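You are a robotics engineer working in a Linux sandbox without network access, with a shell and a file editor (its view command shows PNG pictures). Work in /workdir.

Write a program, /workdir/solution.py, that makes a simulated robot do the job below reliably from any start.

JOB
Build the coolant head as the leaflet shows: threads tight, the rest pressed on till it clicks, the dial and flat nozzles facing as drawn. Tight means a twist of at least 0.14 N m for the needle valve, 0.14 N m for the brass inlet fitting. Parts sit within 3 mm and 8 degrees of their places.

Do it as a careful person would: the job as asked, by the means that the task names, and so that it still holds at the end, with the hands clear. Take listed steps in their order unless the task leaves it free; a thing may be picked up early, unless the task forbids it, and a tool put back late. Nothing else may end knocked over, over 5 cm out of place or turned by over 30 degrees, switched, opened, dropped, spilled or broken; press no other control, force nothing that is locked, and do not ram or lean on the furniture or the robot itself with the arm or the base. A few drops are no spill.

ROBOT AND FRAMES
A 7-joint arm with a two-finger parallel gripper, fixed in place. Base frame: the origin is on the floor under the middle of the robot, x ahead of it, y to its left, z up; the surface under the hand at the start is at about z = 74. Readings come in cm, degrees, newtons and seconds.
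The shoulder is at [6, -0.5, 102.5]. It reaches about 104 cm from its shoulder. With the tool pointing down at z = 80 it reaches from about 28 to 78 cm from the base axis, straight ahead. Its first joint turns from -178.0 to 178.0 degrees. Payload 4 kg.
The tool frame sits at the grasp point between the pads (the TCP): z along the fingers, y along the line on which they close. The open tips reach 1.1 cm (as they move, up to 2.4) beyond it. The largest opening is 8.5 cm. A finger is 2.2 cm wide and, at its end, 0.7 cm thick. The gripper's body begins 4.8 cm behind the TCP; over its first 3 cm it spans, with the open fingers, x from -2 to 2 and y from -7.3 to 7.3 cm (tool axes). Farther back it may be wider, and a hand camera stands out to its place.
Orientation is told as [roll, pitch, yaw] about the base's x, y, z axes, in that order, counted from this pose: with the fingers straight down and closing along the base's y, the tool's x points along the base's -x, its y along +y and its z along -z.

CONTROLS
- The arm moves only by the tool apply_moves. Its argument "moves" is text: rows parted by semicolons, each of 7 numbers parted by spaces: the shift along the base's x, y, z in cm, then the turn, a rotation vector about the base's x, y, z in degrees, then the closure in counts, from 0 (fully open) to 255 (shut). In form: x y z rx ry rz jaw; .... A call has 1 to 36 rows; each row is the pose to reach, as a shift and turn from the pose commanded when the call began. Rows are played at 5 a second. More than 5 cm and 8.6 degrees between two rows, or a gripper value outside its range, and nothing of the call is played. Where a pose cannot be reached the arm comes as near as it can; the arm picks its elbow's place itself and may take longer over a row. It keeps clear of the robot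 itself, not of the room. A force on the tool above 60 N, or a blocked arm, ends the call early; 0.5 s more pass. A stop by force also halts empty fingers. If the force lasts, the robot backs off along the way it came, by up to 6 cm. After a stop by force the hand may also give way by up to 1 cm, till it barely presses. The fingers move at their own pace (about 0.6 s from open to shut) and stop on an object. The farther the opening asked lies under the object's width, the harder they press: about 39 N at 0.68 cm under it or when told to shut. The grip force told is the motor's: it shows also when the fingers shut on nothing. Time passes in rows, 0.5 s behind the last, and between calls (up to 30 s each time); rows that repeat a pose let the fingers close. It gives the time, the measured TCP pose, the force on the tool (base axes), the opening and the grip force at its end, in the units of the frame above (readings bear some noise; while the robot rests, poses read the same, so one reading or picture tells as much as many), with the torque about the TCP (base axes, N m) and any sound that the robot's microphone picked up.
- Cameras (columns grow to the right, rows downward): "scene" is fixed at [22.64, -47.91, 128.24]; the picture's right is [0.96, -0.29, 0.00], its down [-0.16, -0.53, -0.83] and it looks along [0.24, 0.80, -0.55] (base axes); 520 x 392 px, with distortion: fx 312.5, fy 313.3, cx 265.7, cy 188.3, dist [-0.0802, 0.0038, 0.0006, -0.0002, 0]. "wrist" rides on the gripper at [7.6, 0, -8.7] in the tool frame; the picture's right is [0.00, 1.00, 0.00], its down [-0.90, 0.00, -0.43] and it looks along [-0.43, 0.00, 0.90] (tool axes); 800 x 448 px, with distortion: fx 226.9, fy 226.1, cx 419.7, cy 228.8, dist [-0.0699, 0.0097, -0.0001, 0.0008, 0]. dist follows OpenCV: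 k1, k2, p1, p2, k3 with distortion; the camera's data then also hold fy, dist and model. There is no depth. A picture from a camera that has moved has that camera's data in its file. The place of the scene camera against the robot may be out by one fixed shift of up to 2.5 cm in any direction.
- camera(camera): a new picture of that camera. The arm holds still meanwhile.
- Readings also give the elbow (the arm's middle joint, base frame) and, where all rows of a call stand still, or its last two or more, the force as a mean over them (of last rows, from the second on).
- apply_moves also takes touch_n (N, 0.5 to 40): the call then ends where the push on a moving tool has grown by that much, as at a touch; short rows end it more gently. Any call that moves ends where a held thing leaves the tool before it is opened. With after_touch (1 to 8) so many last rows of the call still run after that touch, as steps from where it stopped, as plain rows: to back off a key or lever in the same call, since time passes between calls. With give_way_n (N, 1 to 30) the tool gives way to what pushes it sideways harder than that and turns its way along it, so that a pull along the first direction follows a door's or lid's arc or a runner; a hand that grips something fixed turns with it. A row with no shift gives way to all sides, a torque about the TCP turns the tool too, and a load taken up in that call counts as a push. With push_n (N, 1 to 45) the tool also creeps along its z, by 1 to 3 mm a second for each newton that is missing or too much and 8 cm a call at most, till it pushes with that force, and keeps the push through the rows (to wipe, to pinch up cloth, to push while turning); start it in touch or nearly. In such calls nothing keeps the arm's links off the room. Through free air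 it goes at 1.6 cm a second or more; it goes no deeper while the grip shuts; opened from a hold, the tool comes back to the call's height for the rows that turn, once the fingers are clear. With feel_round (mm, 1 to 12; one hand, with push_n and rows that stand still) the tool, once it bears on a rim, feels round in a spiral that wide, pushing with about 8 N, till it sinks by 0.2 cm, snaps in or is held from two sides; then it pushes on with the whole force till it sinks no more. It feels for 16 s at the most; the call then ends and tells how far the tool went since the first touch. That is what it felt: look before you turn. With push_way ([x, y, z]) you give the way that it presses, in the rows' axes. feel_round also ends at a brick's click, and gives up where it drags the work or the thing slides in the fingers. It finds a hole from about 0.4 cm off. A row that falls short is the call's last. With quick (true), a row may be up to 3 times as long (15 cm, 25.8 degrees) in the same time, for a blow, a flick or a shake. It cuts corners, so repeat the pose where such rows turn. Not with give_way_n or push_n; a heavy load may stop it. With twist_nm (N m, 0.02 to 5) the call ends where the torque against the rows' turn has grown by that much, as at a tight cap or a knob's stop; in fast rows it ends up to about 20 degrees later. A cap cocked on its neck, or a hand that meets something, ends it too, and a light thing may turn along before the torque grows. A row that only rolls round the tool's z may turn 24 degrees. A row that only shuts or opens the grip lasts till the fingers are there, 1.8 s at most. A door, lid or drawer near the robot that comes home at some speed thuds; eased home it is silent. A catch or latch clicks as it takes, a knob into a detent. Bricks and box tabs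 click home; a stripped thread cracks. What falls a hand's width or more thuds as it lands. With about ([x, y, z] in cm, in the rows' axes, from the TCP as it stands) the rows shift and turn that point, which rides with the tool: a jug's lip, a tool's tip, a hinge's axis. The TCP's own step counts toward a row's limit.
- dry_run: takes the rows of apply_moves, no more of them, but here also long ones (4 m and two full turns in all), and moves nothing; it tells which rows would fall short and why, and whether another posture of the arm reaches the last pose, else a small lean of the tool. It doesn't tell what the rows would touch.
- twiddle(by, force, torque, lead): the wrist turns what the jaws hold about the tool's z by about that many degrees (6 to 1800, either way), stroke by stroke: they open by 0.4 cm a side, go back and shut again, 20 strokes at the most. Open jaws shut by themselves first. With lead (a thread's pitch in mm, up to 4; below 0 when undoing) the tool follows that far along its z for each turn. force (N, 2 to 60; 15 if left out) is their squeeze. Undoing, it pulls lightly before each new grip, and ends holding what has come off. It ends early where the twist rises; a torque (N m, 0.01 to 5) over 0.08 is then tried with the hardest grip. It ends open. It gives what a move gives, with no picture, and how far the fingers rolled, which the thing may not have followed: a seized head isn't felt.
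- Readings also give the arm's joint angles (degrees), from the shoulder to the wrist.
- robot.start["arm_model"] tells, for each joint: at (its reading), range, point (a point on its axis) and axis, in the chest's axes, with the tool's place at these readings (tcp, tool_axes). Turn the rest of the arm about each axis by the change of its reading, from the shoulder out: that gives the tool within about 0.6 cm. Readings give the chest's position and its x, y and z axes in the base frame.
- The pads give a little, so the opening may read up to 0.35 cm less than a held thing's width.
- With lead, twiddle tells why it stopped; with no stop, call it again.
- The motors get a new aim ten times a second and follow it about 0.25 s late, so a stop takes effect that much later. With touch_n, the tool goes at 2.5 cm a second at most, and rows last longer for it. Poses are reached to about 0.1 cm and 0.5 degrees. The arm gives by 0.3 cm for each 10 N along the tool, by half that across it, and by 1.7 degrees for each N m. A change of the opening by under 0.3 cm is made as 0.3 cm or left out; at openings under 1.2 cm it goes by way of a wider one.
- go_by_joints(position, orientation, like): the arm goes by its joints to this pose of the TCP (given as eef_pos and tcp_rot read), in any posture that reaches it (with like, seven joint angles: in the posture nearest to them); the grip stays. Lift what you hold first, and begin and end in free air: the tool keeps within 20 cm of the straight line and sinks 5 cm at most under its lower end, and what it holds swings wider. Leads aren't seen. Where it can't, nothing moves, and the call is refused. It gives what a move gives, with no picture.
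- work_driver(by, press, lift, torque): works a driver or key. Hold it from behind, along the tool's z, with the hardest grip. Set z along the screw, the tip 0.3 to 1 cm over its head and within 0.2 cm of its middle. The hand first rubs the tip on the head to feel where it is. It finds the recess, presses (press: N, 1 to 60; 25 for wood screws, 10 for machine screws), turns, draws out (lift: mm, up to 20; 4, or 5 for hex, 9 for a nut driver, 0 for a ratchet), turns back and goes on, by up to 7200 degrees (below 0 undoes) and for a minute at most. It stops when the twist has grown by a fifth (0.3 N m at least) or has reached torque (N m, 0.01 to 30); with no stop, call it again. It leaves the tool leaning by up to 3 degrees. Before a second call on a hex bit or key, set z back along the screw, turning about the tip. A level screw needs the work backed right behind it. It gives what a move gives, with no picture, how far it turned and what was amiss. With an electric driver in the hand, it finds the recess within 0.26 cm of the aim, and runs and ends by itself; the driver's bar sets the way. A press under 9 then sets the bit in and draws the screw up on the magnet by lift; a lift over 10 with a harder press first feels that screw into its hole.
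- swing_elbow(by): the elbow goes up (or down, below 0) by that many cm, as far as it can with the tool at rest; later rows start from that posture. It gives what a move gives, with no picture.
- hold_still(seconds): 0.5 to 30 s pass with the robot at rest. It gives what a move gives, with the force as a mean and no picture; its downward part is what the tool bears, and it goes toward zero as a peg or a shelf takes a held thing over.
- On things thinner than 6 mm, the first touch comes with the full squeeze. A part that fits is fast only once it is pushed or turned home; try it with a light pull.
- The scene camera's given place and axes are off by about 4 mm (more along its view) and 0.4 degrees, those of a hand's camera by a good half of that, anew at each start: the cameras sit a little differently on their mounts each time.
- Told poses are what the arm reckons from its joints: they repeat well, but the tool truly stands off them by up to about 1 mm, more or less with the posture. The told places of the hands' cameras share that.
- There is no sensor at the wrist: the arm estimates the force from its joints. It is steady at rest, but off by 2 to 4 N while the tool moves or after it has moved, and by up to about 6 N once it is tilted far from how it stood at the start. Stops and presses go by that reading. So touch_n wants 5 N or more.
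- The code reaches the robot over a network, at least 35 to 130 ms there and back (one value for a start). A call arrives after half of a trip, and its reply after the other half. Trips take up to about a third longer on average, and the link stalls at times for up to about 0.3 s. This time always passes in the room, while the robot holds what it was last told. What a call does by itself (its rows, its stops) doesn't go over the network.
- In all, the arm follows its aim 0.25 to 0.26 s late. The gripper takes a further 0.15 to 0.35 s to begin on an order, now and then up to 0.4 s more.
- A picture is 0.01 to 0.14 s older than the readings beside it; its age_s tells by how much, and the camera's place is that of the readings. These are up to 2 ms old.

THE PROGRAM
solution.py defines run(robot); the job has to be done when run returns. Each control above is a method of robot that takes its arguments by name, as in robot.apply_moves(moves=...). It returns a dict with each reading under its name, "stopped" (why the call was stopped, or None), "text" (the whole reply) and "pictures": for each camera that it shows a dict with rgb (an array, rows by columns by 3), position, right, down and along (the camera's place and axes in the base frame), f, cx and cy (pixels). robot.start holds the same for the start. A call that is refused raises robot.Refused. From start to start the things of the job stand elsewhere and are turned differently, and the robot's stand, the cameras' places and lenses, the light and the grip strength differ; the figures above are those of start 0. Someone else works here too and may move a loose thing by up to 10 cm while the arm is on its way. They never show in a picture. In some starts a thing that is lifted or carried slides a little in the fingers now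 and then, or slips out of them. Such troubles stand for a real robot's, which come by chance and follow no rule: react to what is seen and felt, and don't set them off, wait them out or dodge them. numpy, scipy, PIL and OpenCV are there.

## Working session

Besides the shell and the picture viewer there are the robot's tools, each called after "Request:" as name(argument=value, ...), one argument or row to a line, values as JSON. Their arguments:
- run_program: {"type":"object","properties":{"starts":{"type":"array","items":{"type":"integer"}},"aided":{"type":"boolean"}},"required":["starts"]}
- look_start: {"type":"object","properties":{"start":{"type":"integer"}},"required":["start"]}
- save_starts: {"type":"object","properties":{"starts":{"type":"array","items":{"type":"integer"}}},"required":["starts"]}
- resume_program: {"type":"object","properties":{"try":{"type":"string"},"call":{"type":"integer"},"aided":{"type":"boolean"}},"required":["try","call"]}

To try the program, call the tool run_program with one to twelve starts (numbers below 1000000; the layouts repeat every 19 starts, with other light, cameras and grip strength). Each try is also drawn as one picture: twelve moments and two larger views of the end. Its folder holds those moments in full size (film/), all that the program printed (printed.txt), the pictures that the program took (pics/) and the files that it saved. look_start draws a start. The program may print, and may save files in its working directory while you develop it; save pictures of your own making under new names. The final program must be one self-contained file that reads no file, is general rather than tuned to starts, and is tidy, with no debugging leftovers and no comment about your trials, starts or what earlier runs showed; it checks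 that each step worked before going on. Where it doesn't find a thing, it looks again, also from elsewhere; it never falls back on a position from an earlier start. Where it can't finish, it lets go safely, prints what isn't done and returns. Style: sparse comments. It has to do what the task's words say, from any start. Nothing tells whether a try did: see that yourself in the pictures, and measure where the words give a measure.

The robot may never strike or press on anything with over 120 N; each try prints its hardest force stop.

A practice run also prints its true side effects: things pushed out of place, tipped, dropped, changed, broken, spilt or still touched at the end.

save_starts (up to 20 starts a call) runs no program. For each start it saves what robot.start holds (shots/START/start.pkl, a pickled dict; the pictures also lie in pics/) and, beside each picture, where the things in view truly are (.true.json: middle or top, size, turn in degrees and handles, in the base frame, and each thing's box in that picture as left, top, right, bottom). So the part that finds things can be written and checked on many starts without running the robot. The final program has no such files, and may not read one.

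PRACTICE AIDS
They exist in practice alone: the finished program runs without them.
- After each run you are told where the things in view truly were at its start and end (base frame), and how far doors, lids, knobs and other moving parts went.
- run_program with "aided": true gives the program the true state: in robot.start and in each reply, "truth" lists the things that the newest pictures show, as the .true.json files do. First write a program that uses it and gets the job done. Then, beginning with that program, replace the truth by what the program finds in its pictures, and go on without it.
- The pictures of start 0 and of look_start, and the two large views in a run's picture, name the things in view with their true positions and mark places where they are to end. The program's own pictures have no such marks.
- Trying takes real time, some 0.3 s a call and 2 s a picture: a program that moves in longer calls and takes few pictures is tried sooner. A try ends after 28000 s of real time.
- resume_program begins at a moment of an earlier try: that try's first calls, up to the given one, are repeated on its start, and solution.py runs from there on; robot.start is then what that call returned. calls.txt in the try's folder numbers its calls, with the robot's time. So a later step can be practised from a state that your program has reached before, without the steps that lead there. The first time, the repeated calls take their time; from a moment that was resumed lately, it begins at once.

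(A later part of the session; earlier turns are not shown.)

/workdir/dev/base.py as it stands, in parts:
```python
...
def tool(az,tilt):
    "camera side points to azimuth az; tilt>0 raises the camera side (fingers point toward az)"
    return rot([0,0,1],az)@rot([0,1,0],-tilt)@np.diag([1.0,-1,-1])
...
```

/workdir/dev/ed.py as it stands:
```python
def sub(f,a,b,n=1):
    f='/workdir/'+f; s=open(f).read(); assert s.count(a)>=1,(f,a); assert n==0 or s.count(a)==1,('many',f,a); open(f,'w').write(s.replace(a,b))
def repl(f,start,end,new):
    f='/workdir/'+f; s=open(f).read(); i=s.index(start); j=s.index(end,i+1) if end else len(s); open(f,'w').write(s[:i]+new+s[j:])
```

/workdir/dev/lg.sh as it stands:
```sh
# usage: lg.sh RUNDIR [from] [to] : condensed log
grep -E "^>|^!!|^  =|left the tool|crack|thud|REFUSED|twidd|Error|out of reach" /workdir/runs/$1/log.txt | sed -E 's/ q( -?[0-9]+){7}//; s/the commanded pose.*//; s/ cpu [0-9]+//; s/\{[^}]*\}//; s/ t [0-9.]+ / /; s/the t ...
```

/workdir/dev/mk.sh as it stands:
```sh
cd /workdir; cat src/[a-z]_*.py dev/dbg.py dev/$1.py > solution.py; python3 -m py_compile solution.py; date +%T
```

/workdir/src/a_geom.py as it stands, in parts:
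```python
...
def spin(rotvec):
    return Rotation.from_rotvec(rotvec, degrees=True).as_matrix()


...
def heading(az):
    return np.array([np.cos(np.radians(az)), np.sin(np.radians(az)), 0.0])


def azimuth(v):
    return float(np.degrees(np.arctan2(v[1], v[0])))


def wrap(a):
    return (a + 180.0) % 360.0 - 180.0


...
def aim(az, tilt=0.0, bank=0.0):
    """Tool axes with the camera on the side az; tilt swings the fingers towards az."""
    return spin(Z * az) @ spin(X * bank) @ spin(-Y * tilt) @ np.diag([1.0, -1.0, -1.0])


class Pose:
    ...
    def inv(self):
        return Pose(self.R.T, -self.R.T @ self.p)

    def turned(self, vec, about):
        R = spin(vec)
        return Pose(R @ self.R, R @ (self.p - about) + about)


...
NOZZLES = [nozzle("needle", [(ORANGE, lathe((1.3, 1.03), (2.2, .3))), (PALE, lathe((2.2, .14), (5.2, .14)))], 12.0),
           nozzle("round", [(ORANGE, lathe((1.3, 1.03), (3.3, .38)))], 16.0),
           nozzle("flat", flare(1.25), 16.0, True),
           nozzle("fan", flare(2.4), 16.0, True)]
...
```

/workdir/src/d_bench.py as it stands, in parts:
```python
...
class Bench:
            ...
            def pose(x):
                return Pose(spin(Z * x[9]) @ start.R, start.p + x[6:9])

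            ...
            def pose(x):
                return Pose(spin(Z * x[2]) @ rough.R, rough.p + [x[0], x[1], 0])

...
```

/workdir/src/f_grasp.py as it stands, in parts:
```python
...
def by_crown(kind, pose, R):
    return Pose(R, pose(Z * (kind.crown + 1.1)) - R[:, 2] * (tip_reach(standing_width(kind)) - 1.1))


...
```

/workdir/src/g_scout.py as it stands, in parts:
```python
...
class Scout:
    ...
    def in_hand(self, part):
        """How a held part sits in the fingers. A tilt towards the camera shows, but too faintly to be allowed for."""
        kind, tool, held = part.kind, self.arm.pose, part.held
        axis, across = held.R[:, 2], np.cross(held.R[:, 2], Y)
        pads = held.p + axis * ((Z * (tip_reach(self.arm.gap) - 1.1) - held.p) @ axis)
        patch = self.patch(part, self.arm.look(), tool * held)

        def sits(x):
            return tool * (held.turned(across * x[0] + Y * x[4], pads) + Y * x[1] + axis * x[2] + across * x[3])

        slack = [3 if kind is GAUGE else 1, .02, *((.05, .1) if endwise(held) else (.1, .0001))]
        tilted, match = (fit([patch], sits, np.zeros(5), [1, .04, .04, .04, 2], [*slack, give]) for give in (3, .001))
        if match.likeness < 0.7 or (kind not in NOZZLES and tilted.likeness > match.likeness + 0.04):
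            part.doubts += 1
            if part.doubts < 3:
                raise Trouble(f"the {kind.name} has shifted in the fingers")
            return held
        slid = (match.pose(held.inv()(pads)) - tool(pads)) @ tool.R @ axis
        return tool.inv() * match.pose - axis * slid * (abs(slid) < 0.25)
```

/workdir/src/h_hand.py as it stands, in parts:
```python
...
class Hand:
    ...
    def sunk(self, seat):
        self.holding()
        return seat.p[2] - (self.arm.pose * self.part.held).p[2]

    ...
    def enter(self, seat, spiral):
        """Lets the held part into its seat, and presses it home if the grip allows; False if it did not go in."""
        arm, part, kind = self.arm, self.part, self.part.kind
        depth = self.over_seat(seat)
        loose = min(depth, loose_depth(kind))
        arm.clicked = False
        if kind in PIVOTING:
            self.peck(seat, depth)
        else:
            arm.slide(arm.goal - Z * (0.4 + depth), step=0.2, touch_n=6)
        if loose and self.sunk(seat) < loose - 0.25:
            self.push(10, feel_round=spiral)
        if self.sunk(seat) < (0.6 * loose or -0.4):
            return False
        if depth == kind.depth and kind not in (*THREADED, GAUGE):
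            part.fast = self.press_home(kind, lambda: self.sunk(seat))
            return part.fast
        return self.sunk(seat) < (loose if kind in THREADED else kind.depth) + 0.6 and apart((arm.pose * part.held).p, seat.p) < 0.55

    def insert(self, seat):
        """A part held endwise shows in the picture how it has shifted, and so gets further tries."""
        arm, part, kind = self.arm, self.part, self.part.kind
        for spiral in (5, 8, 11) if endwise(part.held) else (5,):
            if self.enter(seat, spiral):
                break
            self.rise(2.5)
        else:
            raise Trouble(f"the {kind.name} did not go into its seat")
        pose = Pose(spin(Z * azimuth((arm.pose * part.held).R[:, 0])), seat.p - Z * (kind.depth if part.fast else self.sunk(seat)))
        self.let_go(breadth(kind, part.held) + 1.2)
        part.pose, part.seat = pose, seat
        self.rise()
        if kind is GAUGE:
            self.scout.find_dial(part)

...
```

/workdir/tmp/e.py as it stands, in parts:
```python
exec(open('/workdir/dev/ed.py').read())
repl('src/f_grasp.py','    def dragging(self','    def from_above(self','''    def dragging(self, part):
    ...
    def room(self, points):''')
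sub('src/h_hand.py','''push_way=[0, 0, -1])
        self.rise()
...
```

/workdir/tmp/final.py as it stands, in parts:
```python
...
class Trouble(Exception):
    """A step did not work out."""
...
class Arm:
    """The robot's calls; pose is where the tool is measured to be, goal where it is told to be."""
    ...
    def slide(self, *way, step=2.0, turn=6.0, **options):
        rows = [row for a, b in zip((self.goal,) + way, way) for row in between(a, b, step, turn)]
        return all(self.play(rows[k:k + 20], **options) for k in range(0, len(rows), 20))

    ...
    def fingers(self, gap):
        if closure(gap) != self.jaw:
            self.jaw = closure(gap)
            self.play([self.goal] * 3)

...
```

```bash
cd /workdir; python3 - <<'E'
exec(open('/workdir/dev/ed.py').read())
sub('src/h_hand.py','''        if self.sunk(seat) < (0.6 * loose or -0.4):
            return False
''','''        if loose and self.sunk(seat) < 0.6 * loose:
            return False
''')
sub('src/h_hand.py','''        else:
            raise Trouble(f"the {kind.name} did not go into its seat")
''','''        else:
            self.planner.tried.append(arm.goal)
            raise Trouble(f"the {kind.name} did not go into its seat")
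''')
sub('src/g_scout.py','''        slid = (match.pose(held.inv()(pads)) - tool(pads)) @ tool.R @ axis
        return tool.inv() * match.pose - axis * slid * (abs(slid) < 0.25)
''','''        slid, aside = (match.pose(held.inv()(pads)) - tool(pads)) @ tool.R @ np.c_[axis, Y]
        doubtful = axis * slid * (abs(slid) < 0.25) + Y * aside / 2 * (kind in NOZZLES)
        return tool.inv() * match.pose - doubtful
''')
E
sh dev/mk.sh j1; cat src/d_bench.py
```

```text
23:09:12


# ---------------------------------------------------------------- what is on the bench

CELL, CELLS = 0.15, 1500
NOTHING = -1000.0


class Part:
    """A part with its pose; propped if it may lean on something, seat once it is in one."""

    def __init__(self, kind, pose, propped=False):
        self.kind, self.pose, self.propped = kind, pose, propped
        self.seat, self.held, self.doubts, self.rolled = None, None, 0, 0.0
        self.fast = self.lost = self.fresh = False

    def lose(self):
        self.lost, self.seat = True, None

    @property
    def middle(self):
        return self.pose(self.kind.middle)

    @property
    def lying(self):
        return lies(self.pose)

    @property
    def askew(self):
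        return self.kind.turn_needed(azimuth(self.pose.R[:, 0]) - azimuth(self.seat.R[:, 0]))

    def solids(self):
        return [self.pose(v) for _, v in self.kind.pieces]


class Relief:
    """Heights of what stands on the bench, grown by several margins."""

    def __init__(self, bench, heights):
        self.bench, self.heights, self.layers = bench, heights, []
        for k in range(1, 11):
            heights = cv2.dilate(heights, disc(1) if k % 2 == 0 else np.ones((3, 3), np.uint8))
            if k in (1, 2, 3, 5, 10):
                self.layers.insert(0, (k * CELL, heights))

    def free(self):
        """For every fourth cell, how far the bench round it is bare."""
        return ndimage.distance_transform_edt((self.bench.usable & (self.heights < self.bench.table))[::4, ::4]) * 4 * CELL

    def bare_round(self, points):
        i, j = self.bench.cells(points)
        return self.free[i // 4, j // 4].min()

    def room(self, points):
        """The widest margin that all the points keep."""
        cells = self.bench.cells(points)
        return next((m for m, layer in self.layers if (points[..., 2] > layer[cells] + 0.7 * m).all()), 0.0)

    def clear(self, points):
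        return points[..., 2].min() > self.bench.table + 3.0 and \
            (points[..., 2] > self.layers[0][1][self.bench.cells(points)] + 1.2).all()


def match_holes(holes, spots):
    """The pose that puts most of a hole pattern on the spots, and which holes it puts there."""
    a, b = holes[:, 0] + 1j * holes[:, 1], spots[:, 0] + 1j * spots[:, 1]
    da, db = a[:, None] - a, b[:, None] - b
    i, j, k, m = np.nonzero((np.abs(np.abs(da)[..., None, None] - np.abs(db)) < 0.45) & np.triu(np.abs(da) > 9)[..., None, None])
    if not len(i):
        return None, np.zeros(len(a), bool)
    turn = np.exp(1j * np.angle(db[k, m] / da[i, j]))
    shift = (b[k] + b[m] - turn * (a[i] + a[j])) / 2
    miss = np.abs((turn[:, None] * a + shift[:, None])[..., None] - b).min(-1)
    best = np.minimum(miss, 0.7).sum(1).argmin()
    pose = Pose(spin(Z * np.degrees(np.angle(turn[best]))), [shift[best].real, shift[best].imag, spots[0, 2]])
    return pose, miss[best] < 0.5


def sightings(fixture, pose, views):
    found = [(k, hole, view.hole(pose(hole), radius)) for k, view in enumerate(views)
             for hole, radius in zip(fixture.holes, fixture.radii)]
    return [sighting for sighting in found if sighting[2] is not None]


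class Bench:
    def __init__(self, shoulder, table):
        self.shoulder, self.table = shoulder, table
        self.origin = shoulder[:2] - CELL * CELLS / 2
        self.floor = np.full((CELLS, CELLS), table + 17, np.float32)
        self.usable = np.zeros((CELLS, CELLS), bool)
        self.manifold, self.fixtures, self.parts, self.cached = None, [], [], {}

    def cells(self, points):
        index = np.clip(((points[..., :2] - self.origin) / CELL + 0.5).astype(int), 0, CELLS - 1)
        return index[..., 0], index[..., 1]

    def grid(self, every):
        span = np.arange(0, CELLS, every) * CELL
        return np.stack(np.meshgrid(self.origin[0] + span, self.origin[1] + span, [self.table], indexing="ij"), -1)[:, :, 0]

    def stamp(self, heights, solid):
        (i0, i1), (j0, j1) = self.cells(np.array([solid.min(0), solid.max(0)]))
        xy = self.origin + CELL * np.stack(np.mgrid[i0:i1 + 1, j0:j1 + 1], -1)
        faces = ConvexHull(solid).equations
        up = faces[:, 2] > -1e-6
        level = -(xy @ faces[:, :2].T + faces[:, 3]) / np.where(up, np.maximum(faces[:, 2], 1e-6), faces[:, 2])
        top, window = level[..., up].min(-1), heights[i0:i1 + 1, j0:j1 + 1]
        window[:] = np.where(top >= level[..., ~up].max(-1), np.maximum(window, top), window)

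    def others(self, *skip):
        return [part for part in self.parts if part not in skip and not part.held and not part.lost]

    def relief(self, *skip):
        parts = self.others(*skip)
        key = (id(self.floor), *[part.pose.p.tobytes() for part in parts])
        if key not in self.cached:
            heights = self.floor.copy()
            for solid in (solid for part in parts for solid in part.solids()):
                self.stamp(heights, solid)
            self.cached = {**dict(list(self.cached.items())[-2:]), key: Relief(self, heights)}
        return self.cached[key]

    def ground(self, point):
        return max(self.table, float(self.floor[self.cells(point)]))

    def find_manifold(self, view):
        pose, hits = match_holes(MANIFOLD.holes, view.spots(self.table + MANIFOLD.height))
        if hits.sum() >= 10 and hits[0]:
            self.manifold = pose

    def calibrate(self, views):
        """Fits the manifold's pose and the hand camera's seat to the ports as all the views show them."""
        eye = views[0].eye
        for _ in range(2):
            seen, start = sightings(MANIFOLD, self.manifold, views), self.manifold
            if len(seen) < 25:
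                raise Trouble("the manifold's ports are not seen clearly")

            def pose(x):
                return Pose(spin(Z * x[9]) @ start.R, start.p + x[6:9])

            def residual(x):
                sway, ports = x[10:].reshape(-1, 3), pose(x)
                cams = [view.told * Pose(spin(x[3:6]), x[:3]) + d for view, d in zip(views, sway)]
                return np.concatenate([views[k].project(ports(hole), cams[k]) - uv for k, hole, uv in seen] + [3 * x[10:], .3 * x[:6]])

            x = least_squares(residual, np.r_[eye.shift, eye.turn, np.zeros(4 + 3 * len(views))], loss="soft_l1", f_scale=0.3).x
            eye.shift, eye.turn, self.manifold = x[:3], x[3:6], pose(x)
            for view in views:
                view.reseat()
        self.table = self.manifold.p[2] - MANIFOLD.height

    def agreed(self, views, colour, points):
        """How much the views that show some points see a colour there."""
        shown = np.array([view.shows(points) * view.scale(points) ** 2 for view in views])
        seen = np.array([view.sample(view.maps[..., colour], points) for view in views])
        return ((seen * shown).sum(0) / (shown.sum(0) + 10)).astype(np.float32)

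    def find_blocks(self, views):
        """Finds the two storage blocks by their holes, and the hoses that stand in one."""
        top = self.table + HOSE_BLOCK.height
        grid = self.grid(3)[60:-60, 60:-60] + Z * 6.0
        hoses = grid[peaks(cv2.GaussianBlur(self.agreed(views, BLUE, grid), (0, 0), 1.5), 0.55, 6)][:8] * [1, 1, 0] + Z * top
        spots = np.vstack([view.spots(top) for view in views])
        close = np.linalg.norm(spots[:, None] - spots, axis=-1) < 0.45
        local = np.abs(self.manifold.inv()(spots))
        chosen = (close.sum(1) >= 3) & (close.argmax(1) == np.arange(len(spots))) & ((local[:, 0] > 5) | (local[:, 1] > 17))
        spots = (close @ spots / close.sum(1, keepdims=True))[chosen]
        self.fixtures, standing = [(MANIFOLD, self.manifold)], []
        for fixture, points in ((VALVE_BLOCK, spots), (HOSE_BLOCK, np.vstack([spots, hoses]))):
            rough, hits = match_holes(fixture.holes, points)
            if hits.sum() < len(hits) - 1:
                continue
            face = skin(fixture.solids[0] * [.8, .95, 0], 1.0)
            rough = min((rough + rough.R[:, 1] * k * np.ptp(fixture.holes[:2, 1]) for k in (0, -1, 1)),
                        key=lambda pose: self.agreed(views, BENCH, pose(face)).mean())
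            seen = sightings(fixture, rough, views)

            def pose(x):
                return Pose(spin(Z * x[2]) @ rough.R, rough.p + [x[0], x[1], 0])

            x = least_squares(lambda x: np.concatenate([views[k].project(pose(x)(hole)) - uv for k, hole, uv in seen] + [.3 * x]),
                              np.zeros(3), loss="soft_l1", f_scale=0.3).x
            self.fixtures.append((fixture, pose(x)))
            for hole in pose(x)(fixture.holes):
                levels = np.arange(2.0, 16.0, 0.2)
                blue = self.agreed(views, BLUE, hole + levels[:, None] * Z) > 0.72
                if blue[:12].mean() > 0.8:
                    kind = min(HOSES, key=lambda k: abs(k.length - k.depth - levels[0] - 0.2 * blue.sum()))
                    standing.append(Part(kind, Pose(np.eye(3), hole - Z * kind.depth)))
        return standing

    def map_surroundings(self, views, least):
        """Heights of the fixtures, of strange things at least that wide, and of walls beyond the bench."""
        every = 4
        grid, step = self.grid(every), CELL * every

        def votes(points):
            return sum((view.sample(view.maps[..., BENCH], points) > 0.5) & view.shows(points) for view in views)

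        bare = (votes(grid) >= 2).astype(np.uint8)
        labels = ndimage.label(cv2.morphologyEx(bare, cv2.MORPH_OPEN, disc(3)))[0]
        outline = cv2.convexHull(cv2.findNonZero((labels == np.bincount(labels[labels > 0]).argmax()).astype(np.uint8)))
        bench = cv2.fillConvexPoly(np.zeros_like(bare), outline, 1)
        near = (np.linalg.norm(grid[..., :2] - self.shoulder[:2], axis=-1) < 55).astype(np.uint8)
        open_air = cv2.fillConvexPoly(np.zeros_like(bare), cv2.convexHull(cv2.findNonZero(bench | near)), 1)

        fixed = np.full((CELLS, CELLS), NOTHING, np.float32)
        for solid in (pose(solid) for fixture, pose in self.fixtures for solid in fixture.solids):
            self.stamp(fixed, solid)
        known = fixed.copy()
        for solid in (solid for part in self.others() for solid in part.solids()):
            self.stamp(known, solid)
        known = cv2.dilate((known[::every, ::every] > 0).astype(np.uint8), disc(2))
        strange = cv2.morphologyEx(cv2.erode(bench, disc(3)) & (1 - bare) & (1 - known), cv2.MORPH_OPEN, disc(int(least / 2 / step)))

        heights = np.where(cv2.dilate(open_air, disc(14)) > 0, NOTHING, self.table + 70).astype(np.float32)
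        i, j = np.nonzero(strange)
        for level in np.arange(2.0, 32.0, 2.0):
            heights[i, j] = self.table + level
            hidden = votes(grid[i, j] + Z * level) < 2
            i, j = i[hidden], j[hidden]

        def fine(coarse):
            return np.roll(np.kron(coarse, np.ones((every, every), coarse.dtype)), -every // 2, (0, 1))

        self.floor, self.cached = np.maximum(fixed, fine(cv2.dilate(heights, disc(1)))), {}
        self.usable = fine(cv2.erode(bench, disc(1)) & (1 - cv2.dilate(strange, disc(1)))) > 0

    def in_sight(self, view, point):
        ray = point + np.arange(1.0, 30.0, 0.4)[:, None] * unit(view.cam.p - point)
        return bool(view.shows(point, 12)) and (ray[:, 2] > self.floor[self.cells(ray)]).all()

    def clutter(self, view, kind, point, *skip):
        """Mask of the pixels that say nothing about a part at a point: what is before it, or coloured like it."""
        solids = []
        for part in self.others(*skip):
            before = view.scale(part.middle) > view.scale(point)
            solids += [part.pose(v) for c, v in part.kind.pieces if before or c in kind.colours]
        for fixture, pose in self.fixtures:
            low, high = fixture.solids[0][[0, -1]]
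            beyond, cam = [np.r_[p - high, low - p] for p in (pose.inv()(point), pose.inv()(view.cam.p))]
            if cam[beyond.argmax()] < 0:
                solids.append(pose(fixture.solids[0]))
            if DARK in kind.colours:
                solids += [pose(solid) for solid in fixture.solids[1:]]
            if DARK in kind.colours or (BRASS in kind.colours and fixture is MANIFOLD):
                solids += [pose(hole + ring(1.05, 0.0)) for hole in fixture.holes]
        return view.cover(solids, 1)

    def patches(self, kind, points, views, *skip):
        return [Patch(view, kind, points, self.clutter(view, kind, points.mean(0), *skip), [points]) for view in views]

    def best_views(self, views, point, most):
        views = [view for view in views if self.in_sight(view, point)]
        return sorted(views, key=lambda view: -view.scale(point) * unit(view.cam.p - point)[2])[:most]

    def candidates(self, kind, views, most):
        """Places where the views agree on a part's colour that nothing known accounts for."""
        usable = self.usable[::2, ::2]
        grid = self.grid(2)
        grid[..., 2] = np.maximum(self.floor[::2, ::2], self.table) + 1.0
        points, total, weight = grid[usable], 0.0, 10.0
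        for view in views:
            fresh = view.maps[..., kind.colour] * ~self.clutter(view, kind, view.cam.p - Z)
            shown = view.shows(points) * view.scale(points) ** 2
            total, weight = total + view.sample(fresh, points) * shown, weight + shown
        score = np.zeros(usable.shape, np.float32)
        score[usable] = total / weight
        return grid[peaks((cv2.GaussianBlur(score, (0, 0), 2.2) - cv2.GaussianBlur(score, (0, 0), 8)) * usable, 0.08, 8)][:most]

    def rest(self, kind, patches, start):
        """Fits a part's place and heading on level ground."""
        free = lies(start) or kind.flat
        return fit(patches, lambda x: start.turned(Z * x[2], start(kind.mark)) + [x[0], x[1], 0], np.zeros(3),
                   [.04, .04, 1], [3, 3, 60 if free else 1])

    def lean(self, kind, patches, start):
        """Fits a part that may be raised or tilted."""
        mark = start(kind.mark)
        across = unit(np.cross(Z, start.R[:, 2])) if lies(start) else X
        return fit(patches, lambda x: start.turned(across * x[3] + np.cross(start.R[:, 2], across) * x[4], mark) + x[:3],
                   np.zeros(5), [.04, .04, .04, 1, 1], [2, 2, .5, 12, 40], (1.0, 0.0))

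    def identify(self, kind, spot, views, *skip):
        """The best fit of a kind of part at a spot, lying or standing."""
        reach = max(kind.mark[2], kind.length - kind.mark[2]) + 0.8
        patches = self.patches(kind, spot + lathe((-1.0, reach), (1.5, reach)), self.best_views(views, spot, 3), *skip)
        ways = [(az, lean, roll) for lean, roll in ways_to_lie(kind) for az in range(0, 360, 15)]
        if kind.length < 6:
            ways += [(az, lean, 0) for lean in (-90, 90) for az in range(0, 180, 30 if kind.flat else 180)]
        starts = [patch.centred(resting(kind, *spot[:2], az, lean, spot[2] - 1.0, roll)) for patch in patches[:1] for az, lean, roll in ways]
        starts.sort(key=lambda pose: sum(np.square(patch.misfit(pose, 1.0)).sum() for patch in patches))
        starts = [pose for k, pose in enumerate(starts) if all(turn_between(pose.R, other.R) > 25 for other in starts[:k])]
        return max((self.rest(kind, patches, start) for start in starts[:4]), default=Match([], None),
                   key=lambda match: match.gain * (1.0 if lies(match.pose) else 0.93))

    def place(self, kind, pose, views):
        """A new part at a fitted pose, fitted freely if it touches something."""
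        part, points = Part(kind, pose), pose(kind.points)
        part.propped = self.relief().room(points) < 0.25 or points[:, 2].min() > self.table + 0.2
        if part.propped:
            patches = self.patches(kind, points, self.best_views(views, pose(kind.mark) + Z * 0.5, 5))
            leaning = self.lean(kind, patches, pose)
            if leaning.likeness > Match(patches, pose).likeness + 0.03:
                part.pose = leaning.pose
        self.parts.append(part)
        return part

    def search(self, kinds, views):
        """Looks for these parts in the views; returns the kinds that it did not find."""
        missing = []
        for kind in (k for k in (*HOSES[::-1], VALVE, GAUGE, INLET, STOPPER) for _ in range(kinds.count(k))):
            matches = [self.identify(kind, spot, views) for spot in self.candidates(kind, views, 4)]
            best = max(matches, key=lambda match: match.trust * min(1, 2 * match.sight), default=None)
            if best and best.trust > 0.68:
                self.place(kind, best.pose, views)
            else:
                missing.append(kind)
        nozzles = [kind for kind in kinds if kind in NOZZLES]
        spots = self.candidates(nozzles[0], views, len(nozzles) + 1) if nozzles else []
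        matches = [[self.identify(kind, spot, views) for kind in nozzles] for spot in spots]
        if matches:
            for i, j in zip(*linear_sum_assignment([[match.likeness for match in row] for row in matches], maximize=True)):
                if matches[i][j].likeness > 0.68:
                    self.place(nozzles[j], matches[i][j].pose, views)
                    nozzles[j] = None
        return missing + [kind for kind in nozzles if kind]
```

Request:
run_program(
  starts=[67,68,69,70,71,72],
)

```text
start 67: the program ran to its end; ended at 1822 s after 703 calls; force stops 0; side effects: none; picture: runs/038_start67/film.png
truly, at the start (base frame, cm): needle valve middle [58.2, 31.3, 75.1], turned 90.0 degrees; needle valve middle [45.5, 23.8, 75.1], turned -124.0 degrees; needle valve middle [41.6, 49.8, 75.1], turned 101.0 degrees; needle valve middle [67.7, 50.9, 75.1], turned -140.0 degrees; brass inlet fitting middle [42.5, 44.0, 75.2], turned 4.0 degrees; black stopper middle [71.5, 68.3, 75.0], turned 127.0 degrees; pressure gauge middle [73.3, 7.3, 75.1], turned 19.0 degrees; stub coolant hose middle [41.4, -24.1, 75.0], turned -60.0 degrees; short coolant hose middle [58.5, 5.5, 79.6], turned -101.0 degrees; medium coolant hose middle [55.8, -8.7, 81.1], turned -101.0 degrees; long coolant hose middle [57.6, 0.8, 82.5], turned -101.0 degrees; needle nozzle middle [78.9, -6.1, 74.7], turned 111.0 degrees; round nozzle middle [66.8, -20.4, 74.9], turned 169.0 degrees; flat nozzle middle [82.1, 11.9, 74.8], turned 173.0 degrees; fan nozzle middle [66.2, 21.2, 74.8], turned 153.0 degrees; hose block middle [57.6, 0.8, 75.2], turned -101.0 degrees
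truly, at the end (base frame, cm): needle valve middle [49.2, 16.9, 78.3], turned -109.0 degrees; needle valve middle [49.2, 22.3, 78.3], turned -120.0 degrees; needle valve middle [49.2, 33.1, 78.3], turned -93.0 degrees; needle valve middle [49.2, 27.7, 78.3], turned -130.0 degrees; brass inlet fitting middle [51.5, 38.5, 78.8], turned -135.0 degrees; black stopper middle [49.2, 11.5, 77.4], turned -92.0 degrees; pressure gauge middle [53.8, 11.5, 79.4], turned -91.0 degrees; stub coolant hose middle [53.8, 33.1, 79.2], turned -59.0 degrees; short coolant hose middle [53.8, 27.7, 80.7], turned 4.0 degrees; medium coolant hose middle [53.8, 22.3, 82.1], turned 172.0 degrees; long coolant hose middle [53.8, 16.9, 83.6], turned 93.0 degrees; needle nozzle middle [53.8, 33.1, 84.3], turned -174.0 degrees; round nozzle middle [53.8, 27.7, 86.3], turned 164.0 degrees; flat nozzle middle [53.8, 22.3, 89.4], turned 90.0 degrees; fan nozzle middle [53.8, 16.9, 92.3], turned 90.0 degrees; hose block middle [57.6, 0.8, 75.2], turned -101.0 degrees
the coolant head is built

start 68: the program ran to its end; ended at 1523 s after 581 calls; force stops 0; side effects: none; picture: runs/038_start68/film.png
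truly, at the start (base frame, cm): needle valve middle [63.3, 22.2, 75.1], turned 155.0 degrees; needle valve middle [74.8, 16.5, 75.1], turned 87.0 degrees; needle valve middle [67.6, 6.8, 75.1], turned 136.0 degrees; needle valve middle [72.1, 46.1, 75.1], turned 40.0 degrees; brass inlet fitting middle [48.3, 35.2, 75.2], turned 93.0 degrees; black stopper middle [41.1, 48.5, 75.0], turned -10.0 degrees; pressure gauge middle [41.2, -17.7, 75.1], turned 14.0 degrees; stub coolant hose middle [73.6, -8.2, 75.0], turned -52.0 degrees; short coolant hose middle [66.0, -8.4, 79.6], turned -91.0 degrees; medium coolant hose middle [65.9, -22.8, 81.1], turned -91.0 degrees; long coolant hose middle [66.0, -13.2, 82.5], turned -91.0 degrees; needle nozzle middle [40.4, -7.5, 74.7], turned 89.0 degrees; round nozzle middle [84.8, -21.4, 74.9], turned -73.0 degrees; flat nozzle middle [41.5, 9.7, 74.8], turned -16.0 degrees; fan nozzle middle [46.3, -7.4, 74.8], turned 160.0 degrees; hose block middle [66.0, -13.2, 75.2], turned -91.0 degrees
truly, at the end (base frame, cm): needle valve middle [54.2, 1.9, 78.3], turned -107.0 degrees; needle valve middle [54.2, 18.1, 78.3], turned -154.0 degrees; needle valve middle [54.2, 7.3, 78.3], turned -133.0 degrees; needle valve middle [54.2, 12.7, 78.3], turned -105.0 degrees; brass inlet fitting middle [56.5, 23.5, 78.8], turned 151.0 degrees; black stopper middle [54.2, -3.5, 77.4], turned -133.0 degrees; pressure gauge middle [58.8, -3.5, 79.4], turned -90.0 degrees; stub coolant hose middle [58.8, 18.1, 79.2], turned -165.0 degrees; short coolant hose middle [58.8, 12.7, 80.7], turned -2.0 degrees; medium coolant hose middle [58.8, 7.3, 82.1], turned -76.0 degrees; long coolant hose middle [58.8, 1.9, 83.6], turned -91.0 degrees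; needle nozzle middle [58.7, 18.1, 84.3], turned 149.0 degrees; round nozzle middle [58.8, 12.6, 86.3], turned 168.0 degrees; flat nozzle middle [58.8, 7.3, 89.4], turned 93.0 degrees; fan nozzle middle [58.8, 1.9, 92.3], turned 90.0 degrees; hose block middle [66.0, -13.2, 75.2], turned -90.0 degrees
the coolant head is built

start 69: the program ran to its end; ended at 1601 s after 608 calls; force stops 0; side effects: none; picture: runs/038_start69/film.png
truly, at the start (base frame, cm): needle valve middle [43.8, 52.9, 75.1], turned 24.0 degrees; needle valve middle [42.8, 31.6, 75.1], turned 128.0 degrees; needle valve middle [51.7, 66.1, 75.1], turned 42.0 degrees; needle valve middle [61.1, 41.9, 75.1], turned 159.0 degrees; brass inlet fitting middle [48.5, 45.1, 75.2], turned -27.0 degrees; black stopper middle [41.1, 65.8, 75.0], turned 121.0 degrees; pressure gauge middle [53.5, -11.1, 75.1], turned -159.0 degrees; stub coolant hose middle [41.1, 22.2, 75.0], turned 78.0 degrees; short coolant hose middle [61.6, 6.2, 79.6], turned -90.0 degrees; medium coolant hose middle [61.6, -8.2, 81.1], turned -90.0 degrees; long coolant hose middle [61.6, 1.4, 82.5], turned -90.0 degrees; needle nozzle middle [39.7, -7.0, 74.7], turned -32.0 degrees; round nozzle middle [78.4, -2.0, 74.9], turned -48.0 degrees; flat nozzle middle [52.2, -1.5, 74.8], turned 112.0 degrees; fan nozzle middle [37.7, -18.6, 74.8], turned 5.0 degrees; hose block middle [61.6, 1.4, 75.2], turned -90.0 degrees
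truly, at the end (base frame, cm): needle valve middle [49.2, 33.1, 78.3], turned -136.0 degrees; needle valve middle [49.2, 27.7, 78.3], turned -92.0 degrees; needle valve middle [49.2, 16.9, 78.3], turned -106.0 degrees; needle valve middle [49.2, 22.3, 78.3], turned -129.0 degrees; brass inlet fitting middle [51.5, 38.5, 78.8], turned -134.0 degrees; black stopper middle [49.2, 11.5, 77.4], turned -118.0 degrees; pressure gauge middle [53.8, 11.5, 79.4], turned -90.0 degrees; stub coolant hose middle [53.8, 33.1, 79.2], turned -41.0 degrees; short coolant hose middle [53.8, 27.7, 80.7], turned 15.0 degrees; medium coolant hose middle [53.8, 22.3, 82.1], turned -61.0 degrees; long coolant hose middle [53.8, 16.9, 83.6], turned 104.0 degrees; needle nozzle middle [53.8, 33.1, 84.3], turned 177.0 degrees; round nozzle middle [53.8, 27.7, 86.3], turned -165.0 degrees; flat nozzle middle [53.8, 22.3, 89.4], turned 90.0 degrees; fan nozzle middle [53.8, 16.9, 92.3], turned 90.0 degrees; hose block middle [61.6, 1.4, 75.2], turned -90.0 degrees
the coolant head is built

start 70: the program ran to its end; ended at 1600 s after 622 calls; force stops 0; side effects: none; picture: runs/038_start70/film.png
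truly, at the start (base frame, cm): needle valve middle [42.7, 35.2, 75.1], turned 118.0 degrees; needle valve middle [63.9, 58.6, 75.1], turned 122.0 degrees; needle valve middle [45.9, 47.9, 75.1], turned 93.0 degrees; needle valve middle [46.9, 56.9, 75.1], turned 135.0 degrees; brass inlet fitting middle [55.5, 54.2, 75.2], turned -147.0 degrees; black stopper middle [56.9, 21.9, 75.0], turned -178.0 degrees; pressure gauge middle [63.6, 15.7, 75.1], turned 2.0 degrees; stub coolant hose middle [66.0, -34.6, 75.0], turned 50.0 degrees; short coolant hose middle [62.9, -2.6, 79.6], turned -96.0 degrees; medium coolant hose middle [61.3, -17.0, 81.1], turned -96.0 degrees; long coolant hose middle [62.3, -7.4, 82.5], turned -96.0 degrees; needle nozzle middle [38.5, -11.1, 74.7], turned 128.0 degrees; round nozzle middle [79.2, -15.9, 74.9], turned -17.0 degrees; flat nozzle middle [51.5, -4.6, 74.8], turned 71.0 degrees; fan nozzle middle [72.8, -6.6, 74.8], turned -7.0 degrees; valve block middle [59.0, 43.2, 75.2], turned -92.0 degrees
truly, at the end (base frame, cm): needle valve middle [49.2, 12.3, 78.3], turned -115.0 degrees; needle valve middle [49.2, 6.9, 78.3], turned -132.0 degrees; needle valve middle [49.2, 23.1, 78.3], turned -167.0 degrees; needle valve middle [49.2, 17.7, 78.3], turned -109.0 degrees; brass inlet fitting middle [51.5, 28.5, 78.8], turned 151.0 degrees; black stopper middle [49.2, 1.5, 77.4], turned 149.0 degrees; pressure gauge middle [53.8, 1.5, 79.4], turned -90.0 degrees; stub coolant hose middle [53.8, 23.1, 79.2], turned -43.0 degrees; short coolant hose middle [53.8, 17.7, 80.7], turned -6.0 degrees; medium coolant hose middle [53.8, 12.3, 82.1], turned -82.0 degrees; long coolant hose middle [53.8, 6.9, 83.6], turned 174.0 degrees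; needle nozzle middle [53.7, 23.0, 84.3], turned 154.0 degrees; round nozzle middle [53.8, 17.7, 86.3], turned 120.0 degrees; flat nozzle middle [53.7, 12.3, 89.5], turned 94.0 degrees; fan nozzle middle [53.7, 6.9, 92.4], turned 90.0 degrees; hose block middle [62.3, -7.4, 75.2], turned -96.0 degrees
the coolant head is built

start 71: the program ran to its end; ended at 1638 s after 615 calls; force stops 0; side effects: none; picture: runs/038_start71/film.png
truly, at the start (base frame, cm): needle valve middle [43.2, 41.8, 75.1], turned 119.0 degrees; needle valve middle [69.9, 14.7, 75.1], turned -54.0 degrees; needle valve middle [44.4, 35.0, 75.1], turned 146.0 degrees; needle valve middle [67.5, 40.1, 75.1], turned 70.0 degrees; brass inlet fitting middle [52.5, 46.3, 75.2], turned -95.0 degrees; black stopper middle [66.2, -1.9, 75.0], turned 93.0 degrees; pressure gauge middle [62.3, 17.7, 75.1], turned 165.0 degrees; stub coolant hose middle [38.8, 4.9, 75.0], turned -81.0 degrees; short coolant hose middle [62.1, -14.6, 79.6], turned -86.0 degrees; medium coolant hose middle [63.0, -29.0, 81.1], turned -86.0 degrees; long coolant hose middle [62.4, -19.4, 82.5], turned -86.0 degrees; needle nozzle middle [53.8, -22.8, 74.7], turned -137.0 degrees; round nozzle middle [81.1, -11.1, 74.9], turned 22.0 degrees; flat nozzle middle [53.9, -28.4, 74.8], turned -81.0 degrees; fan nozzle middle [63.4, -37.4, 74.8], turned 58.0 degrees; hose block middle [62.4, -19.4, 75.2], turned -86.0 degrees
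truly, at the end (base frame, cm): needle valve middle [49.2, 13.1, 78.3], turned 162.0 degrees; needle valve middle [49.2, -3.1, 78.3], turned -91.0 degrees; needle valve middle [49.2, 2.3, 78.3], turned -118.0 degrees; needle valve middle [49.2, 7.7, 78.3], turned -109.0 degrees; brass inlet fitting middle [51.5, 18.5, 78.8], turned -119.0 degrees; black stopper middle [49.2, -8.5, 77.4], turned -129.0 degrees; pressure gauge middle [53.8, -8.5, 79.4], turned -90.0 degrees; stub coolant hose middle [53.8, 13.1, 79.2], turned -58.0 degrees; short coolant hose middle [53.8, 7.7, 80.7], turned 9.0 degrees; medium coolant hose middle [53.8, 2.3, 82.1], turned -86.0 degrees; long coolant hose middle [53.8, -3.1, 83.6], turned -88.0 degrees; needle nozzle middle [53.8, 13.1, 84.3], turned 119.0 degrees; round nozzle middle [53.8, 7.7, 86.3], turned 134.0 degrees; flat nozzle middle [53.8, 2.3, 89.4], turned 94.0 degrees; fan nozzle middle [53.8, -3.1, 92.3], turned 91.0 degrees; hose block middle [62.4, -19.4, 75.2], turned -86.0 degrees
the coolant head is built

start 72: the program ran to its end; ended at 1625 s after 626 calls; force stops 0; side effects: none; picture: runs/038_start72/film.png
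truly, at the start (base frame, cm): needle valve middle [54.1, 57.9, 75.1], turned 64.0 degrees; needle valve middle [69.2, 32.8, 75.1], turned 85.0 degrees; needle valve middle [49.7, 34.0, 75.3], turned -96.0 degrees; needle valve middle [63.5, 46.5, 75.1], turned 124.0 degrees; brass inlet fitting middle [41.4, 35.7, 75.2], turned -138.0 degrees; black stopper middle [33.7, 36.7, 75.0], turned 60.0 degrees; pressure gauge middle [64.4, 28.1, 75.1], turned -4.0 degrees; stub coolant hose middle [57.3, -1.4, 75.0], turned -102.0 degrees; short coolant hose middle [62.0, -5.2, 79.6], turned -90.0 degrees; medium coolant hose middle [62.0, -19.6, 81.1], turned -90.0 degrees; long coolant hose middle [62.0, -10.0, 82.5], turned -90.0 degrees; needle nozzle middle [60.3, 19.2, 74.7], turned -42.0 degrees; round nozzle middle [71.6, -19.8, 74.9], turned -46.0 degrees; flat nozzle middle [43.7, -22.2, 74.8], turned 142.0 degrees; fan nozzle middle [44.3, -11.0, 74.8], turned -32.0 degrees; hose block middle [62.0, -10.0, 75.2], turned -90.0 degrees
truly, at the end (base frame, cm): needle valve middle [49.2, 23.1, 78.3], turned 177.0 degrees; needle valve middle [49.2, 17.7, 78.3], turned -114.0 degrees; needle valve middle [49.2, 6.9, 78.3], turned 154.0 degrees; needle valve middle [49.2, 12.3, 78.3], turned -129.0 degrees; brass inlet fitting middle [51.5, 28.5, 78.8], turned 151.0 degrees; black stopper middle [49.2, 1.5, 77.4], turned -84.0 degrees; pressure gauge middle [53.8, 1.5, 79.4], turned -90.0 degrees; stub coolant hose middle [53.8, 23.1, 79.2], turned 141.0 degrees; short coolant hose middle [53.8, 17.7, 80.7], turned 1.0 degrees; medium coolant hose middle [53.8, 12.3, 82.1], turned 179.0 degrees; long coolant hose middle [53.8, 6.9, 83.6], turned 104.0 degrees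; needle nozzle middle [53.8, 23.0, 84.3], turned 151.0 degrees; round nozzle middle [53.8, 17.7, 86.3], turned 160.0 degrees; flat nozzle middle [53.8, 12.3, 89.4], turned 90.0 degrees; fan nozzle middle [53.8, 6.9, 92.3], turned 90.0 degrees; hose block middle [62.0, -10.0, 75.2], turned -90.0 degrees
the coolant head is built
```

```bash
cd /workdir; for s in 67 68 69 70 71 72; do echo == $s; cat runs/038_start$s/printed.txt | head -20; sh dev/lg.sh 038_start$s | grep -E "^!!|left the tool|crack|thud|drag|make_room|move_aside|find_again|take_stock" | cut -c1-140; done
```

```text
== 67
the coolant head is built
> take_stock 
== 68
the coolant head is built
> take_stock 
== 69
the coolant head is built
> take_stock 
== 70
the coolant head is built
> take_stock 
== 71
the coolant head is built
> take_stock 
== 72
the coolant head is built
> take_stock 
> move_aside stub hose G(r1.7 c0.0 t0 w6.8 o8.5 sq0)
```

View /workdir/runs/038_start70/film.png

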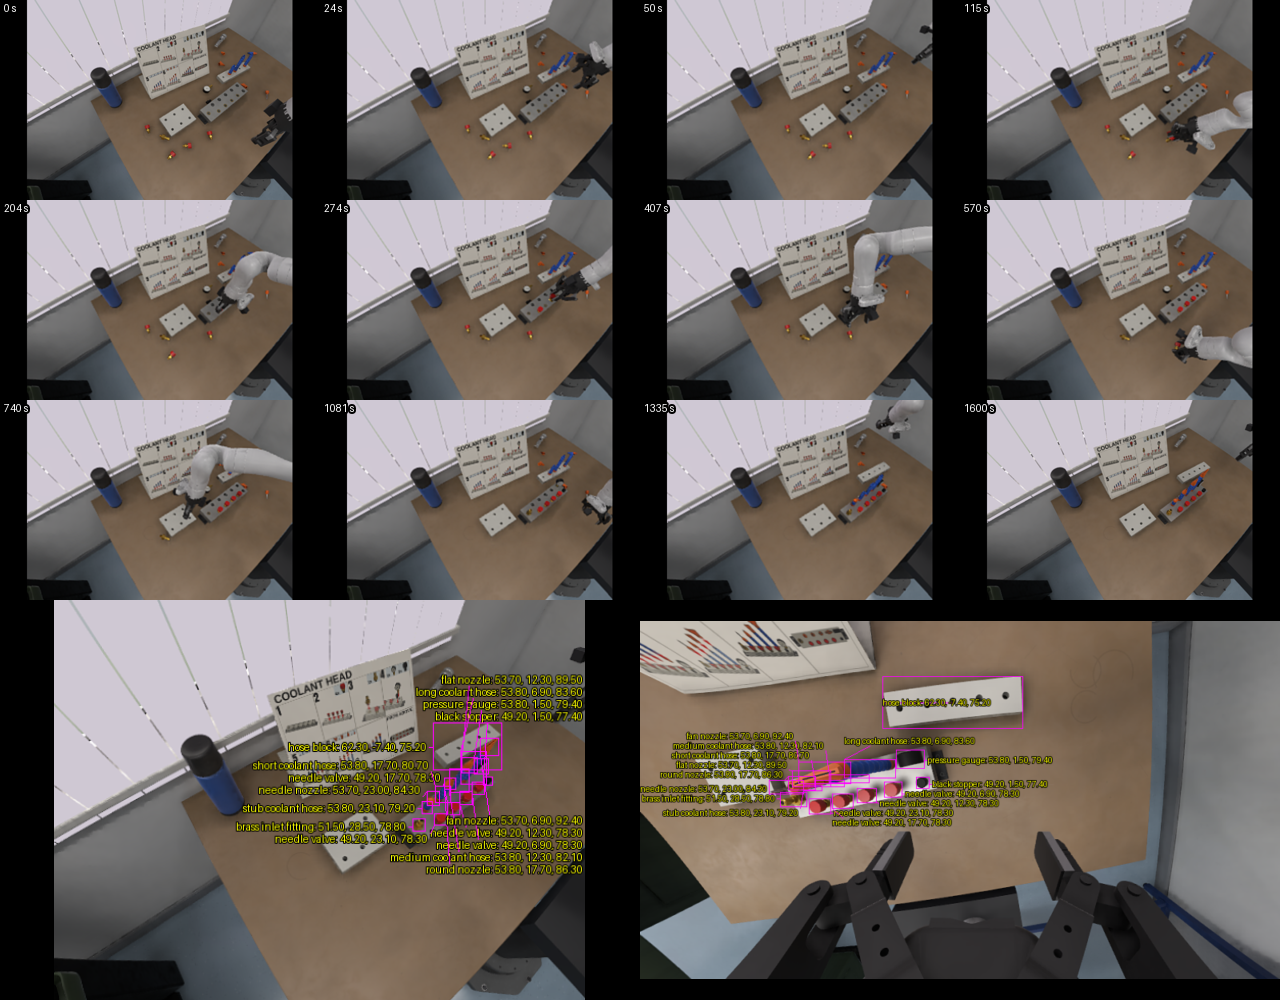

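```bash
cd /workdir; ls runs/038_start70 | grep -v "^hand"; grep -n "square_up flat" -A12 runs/038_start70/log.txt | cut -c1-200 | tail -32
```

```text
calls.txt
film
film.png
fits.jpg
log.txt
pics
printed.txt
solution.py
681:> square_up flat nozzle cpu 63
682-   #549 apply 2r [-0.29 0.06 2.86 0.12 1.22 -0.1 145]  t 1477.8 p 51.91 12.7 94.8 q 25 17 -10 124 75 33 67 F -0.4 -0.4 -1.8 gap 3.64
683-   #550 apply 3r [0 0 0 0 0 0 30]  t 1479.6 p 51.93 12.69 94.81 q 25 17 -10 124 75 33 67 F -0.6 -0.4 -1.8 gap 7.56
684-   #551 go_by dq 0 t 1482.2 p 53.83 6.32 95.1 q 18 23 -7 104 38 51 63 F 0.2 0.7 -1.2 gap 7.56
685-   #552 go_by dq 2 t 1484.8 p 53.55 12.33 96.53 q 11 29 -5 84 2 68 59 F -1.4 0.0 -0.1 gap 7.56
686-   #553 camera
687-  = refit 40 flat nozzle like 0.95 sight 0.76 mid [53.64 12.21 89.4 ] moved [ 0.06 -0.13  0.  ] turn 8.8 
688-   #554 apply 3r [0 0 0 0 0 0 159]  t 1486.5 p 53.54 12.31 96.55 q 11 29 -5 84 2 68 59 F -1.3 -0.2 -0.1 gap 3.2
689-   #555 apply 2r [0 0 0 -0 0 -8.77 159]  t 1487.5 p 53.55 12.3 96.52 q 13 29 -3 84 1 68 51 F -0.6 0.0 0.7 gap 3.2
690-   #556 apply 9r [0 0 -4.5 0 -0 0 159] {'touch_n': 8} t 1489.8 p 53.56 12.36 91.97 q 13 31 -3 88 2 61 50 F -2.1 0.4 0.1 gap 3.2
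691-   #557 apply 3r [0 0 0 0 0 0 255]  t 1491.4 p 53.7 12.32 92.04 q 13 31 -3 88 2 60 50 F 0.0 -0.2 0.7 gap 1.32
692-   #558 apply 6r [0 0 0 0 -0 23.87 255]  t 1493.1 p 53.67 12.29 92.06 q 10 32 -7 88 4 60 72 F 2.0 0.3 0.3 gap 1.32
693-   #559 apply 3r [0 0 0 0 0 0 159]  t 1494.5 p 53.6 12.35 92.07 q 10 32 -7 88 4 61 72 F -0.4 0.6 0.7 gap 3.16
--
752:> square_up flat nozzle cpu 65
753-   #608 apply 3r [0 0 0 0 0 0 30]  t 1580.4 p 53.56 6.95 99.42 q 6 26 -3 83 2 71 80 F -1.4 0.4 0.3 gap 7.52
754-   #609 go_by dq 0 t 1581.5 p 53.57 12.37 96.46 q 14 29 -2 84 1 68 75 F -1.5 1.2 0.6 gap 7.52
755-   #610 camera
756-  = refit 45 flat nozzle like 0.90 sight 0.61 mid [53.66 12.29 89.4 ] moved [ 0.08 -0.05  0.  ] turn 7.9 
757-   #611 apply 3r [0 0 0 0 0 0 159]  t 1583.2 p 53.57 12.35 96.51 q 14 28 -2 84 1 67 75 F -1.6 0.9 0.7 gap 3.2
758-   #612 apply 3r [0.05 0.34 -0.04 -14.98 1.04 -7.88 159]  t 1584.4 p 53.64 12.66 96.5 q 25 34 4 77 11 77 57 F -1.7 0.1 0.5 gap 3.2
759-   #613 apply 9r [0 0 -4.5 0 -0 0 159] {'touch_n': 8} t 1586.7 p 53.62 12.69 91.98 q 25 36 4 81 11 70 56 F -1.1 0.2 -0.2 gap 3.2
760-   #614 apply 3r [0 0 0 0 0 0 255]  t 1588.5 p 53.66 12.72 92.02 q 25 36 4 81 11 70 56 F 0.1 0.7 0.4 gap 1.4
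761-   #615 apply 2r [-0.05 0 0 0 -0 7.92 255]  t 1589.5 p 53.61 12.7 92.02 q 25 35 2 83 14 68 61 F -0.5 -0.4 -0.8 gap 1.4
762-   #616 apply 3r [0 0 0 0 0 0 159]  t 1591.0 p 53.61 12.71 92.03 q 25 35 2 83 14 68 61 F -1.2 -0.8 -0.8 gap 3.24
763-   #617 apply 4r [0 0 4.5 0 0 0 159]  t 1592.4 p 53.53 12.62 96.55 q 24 32 2 79 13 74 63 F -1.0 0.6 -0.6 gap 3.24
764-   #618 apply 2r [-0.04 -0.06 2.07 0.1 -0.29 -0.12 159]  t 1593.4 p 53.5 12.63 98.57 q 24 31 2 77 13 78 64 F -1.1 0.5 -0.4 gap 3.24
```

```bash
cd /workdir; cat > dev/e60.py <<'E'
def run(robot):
    arm=Arm(robot)
    def yaw():
        r=robot.camera(camera='wrist')
        return [ (t.get('turn',t.get('turned',t))) for t in r['truth'] if 'flat' in str(t.get('name'))]
    r=robot.camera(camera='wrist'); print([t for t in r['truth'] if 'flat' in str(t)])
    pose=Pose(spin(Z*90),np.array([53.72,12.3,87.55]))
    kind=NOZZLES[2]
    az=min((90,270),key=lambda a:abs(wrap(a-azimuth(arm.pose.R[:,0]))))
    sgn=np.sign(arm.pose.R[:,2]@heading(az))
    def tool(h,tilt): return by_crown(kind,pose,aim(az,tilt*sgn))+Z*h
    def pinch(t,by=0):
        arm.slide(t+Z*3,t,step=1.0); arm.fingers(0); g=arm.gap
        if by: arm.slide(t.turned(Z*by,pose.p),turn=5)
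        arm.fingers(3.2); arm.slide(arm.goal+Z*3); return g
    for h,tilt in ((2.1,0),(2.1,15),(2.7,0),(2.7,15),(3.1,0),(3.1,15)):
        for off in (9,-9):
            pinch(tool(2.7,0),off); a=yaw()
            g=pinch(tool(h,tilt)); print(h,tilt,off,a,'->',yaw(),'gap',g)
E
cat dev/j1.py dev/e60.py > dev/xp.py; sh dev/mk.sh xp
```

```text
23:32:34
```

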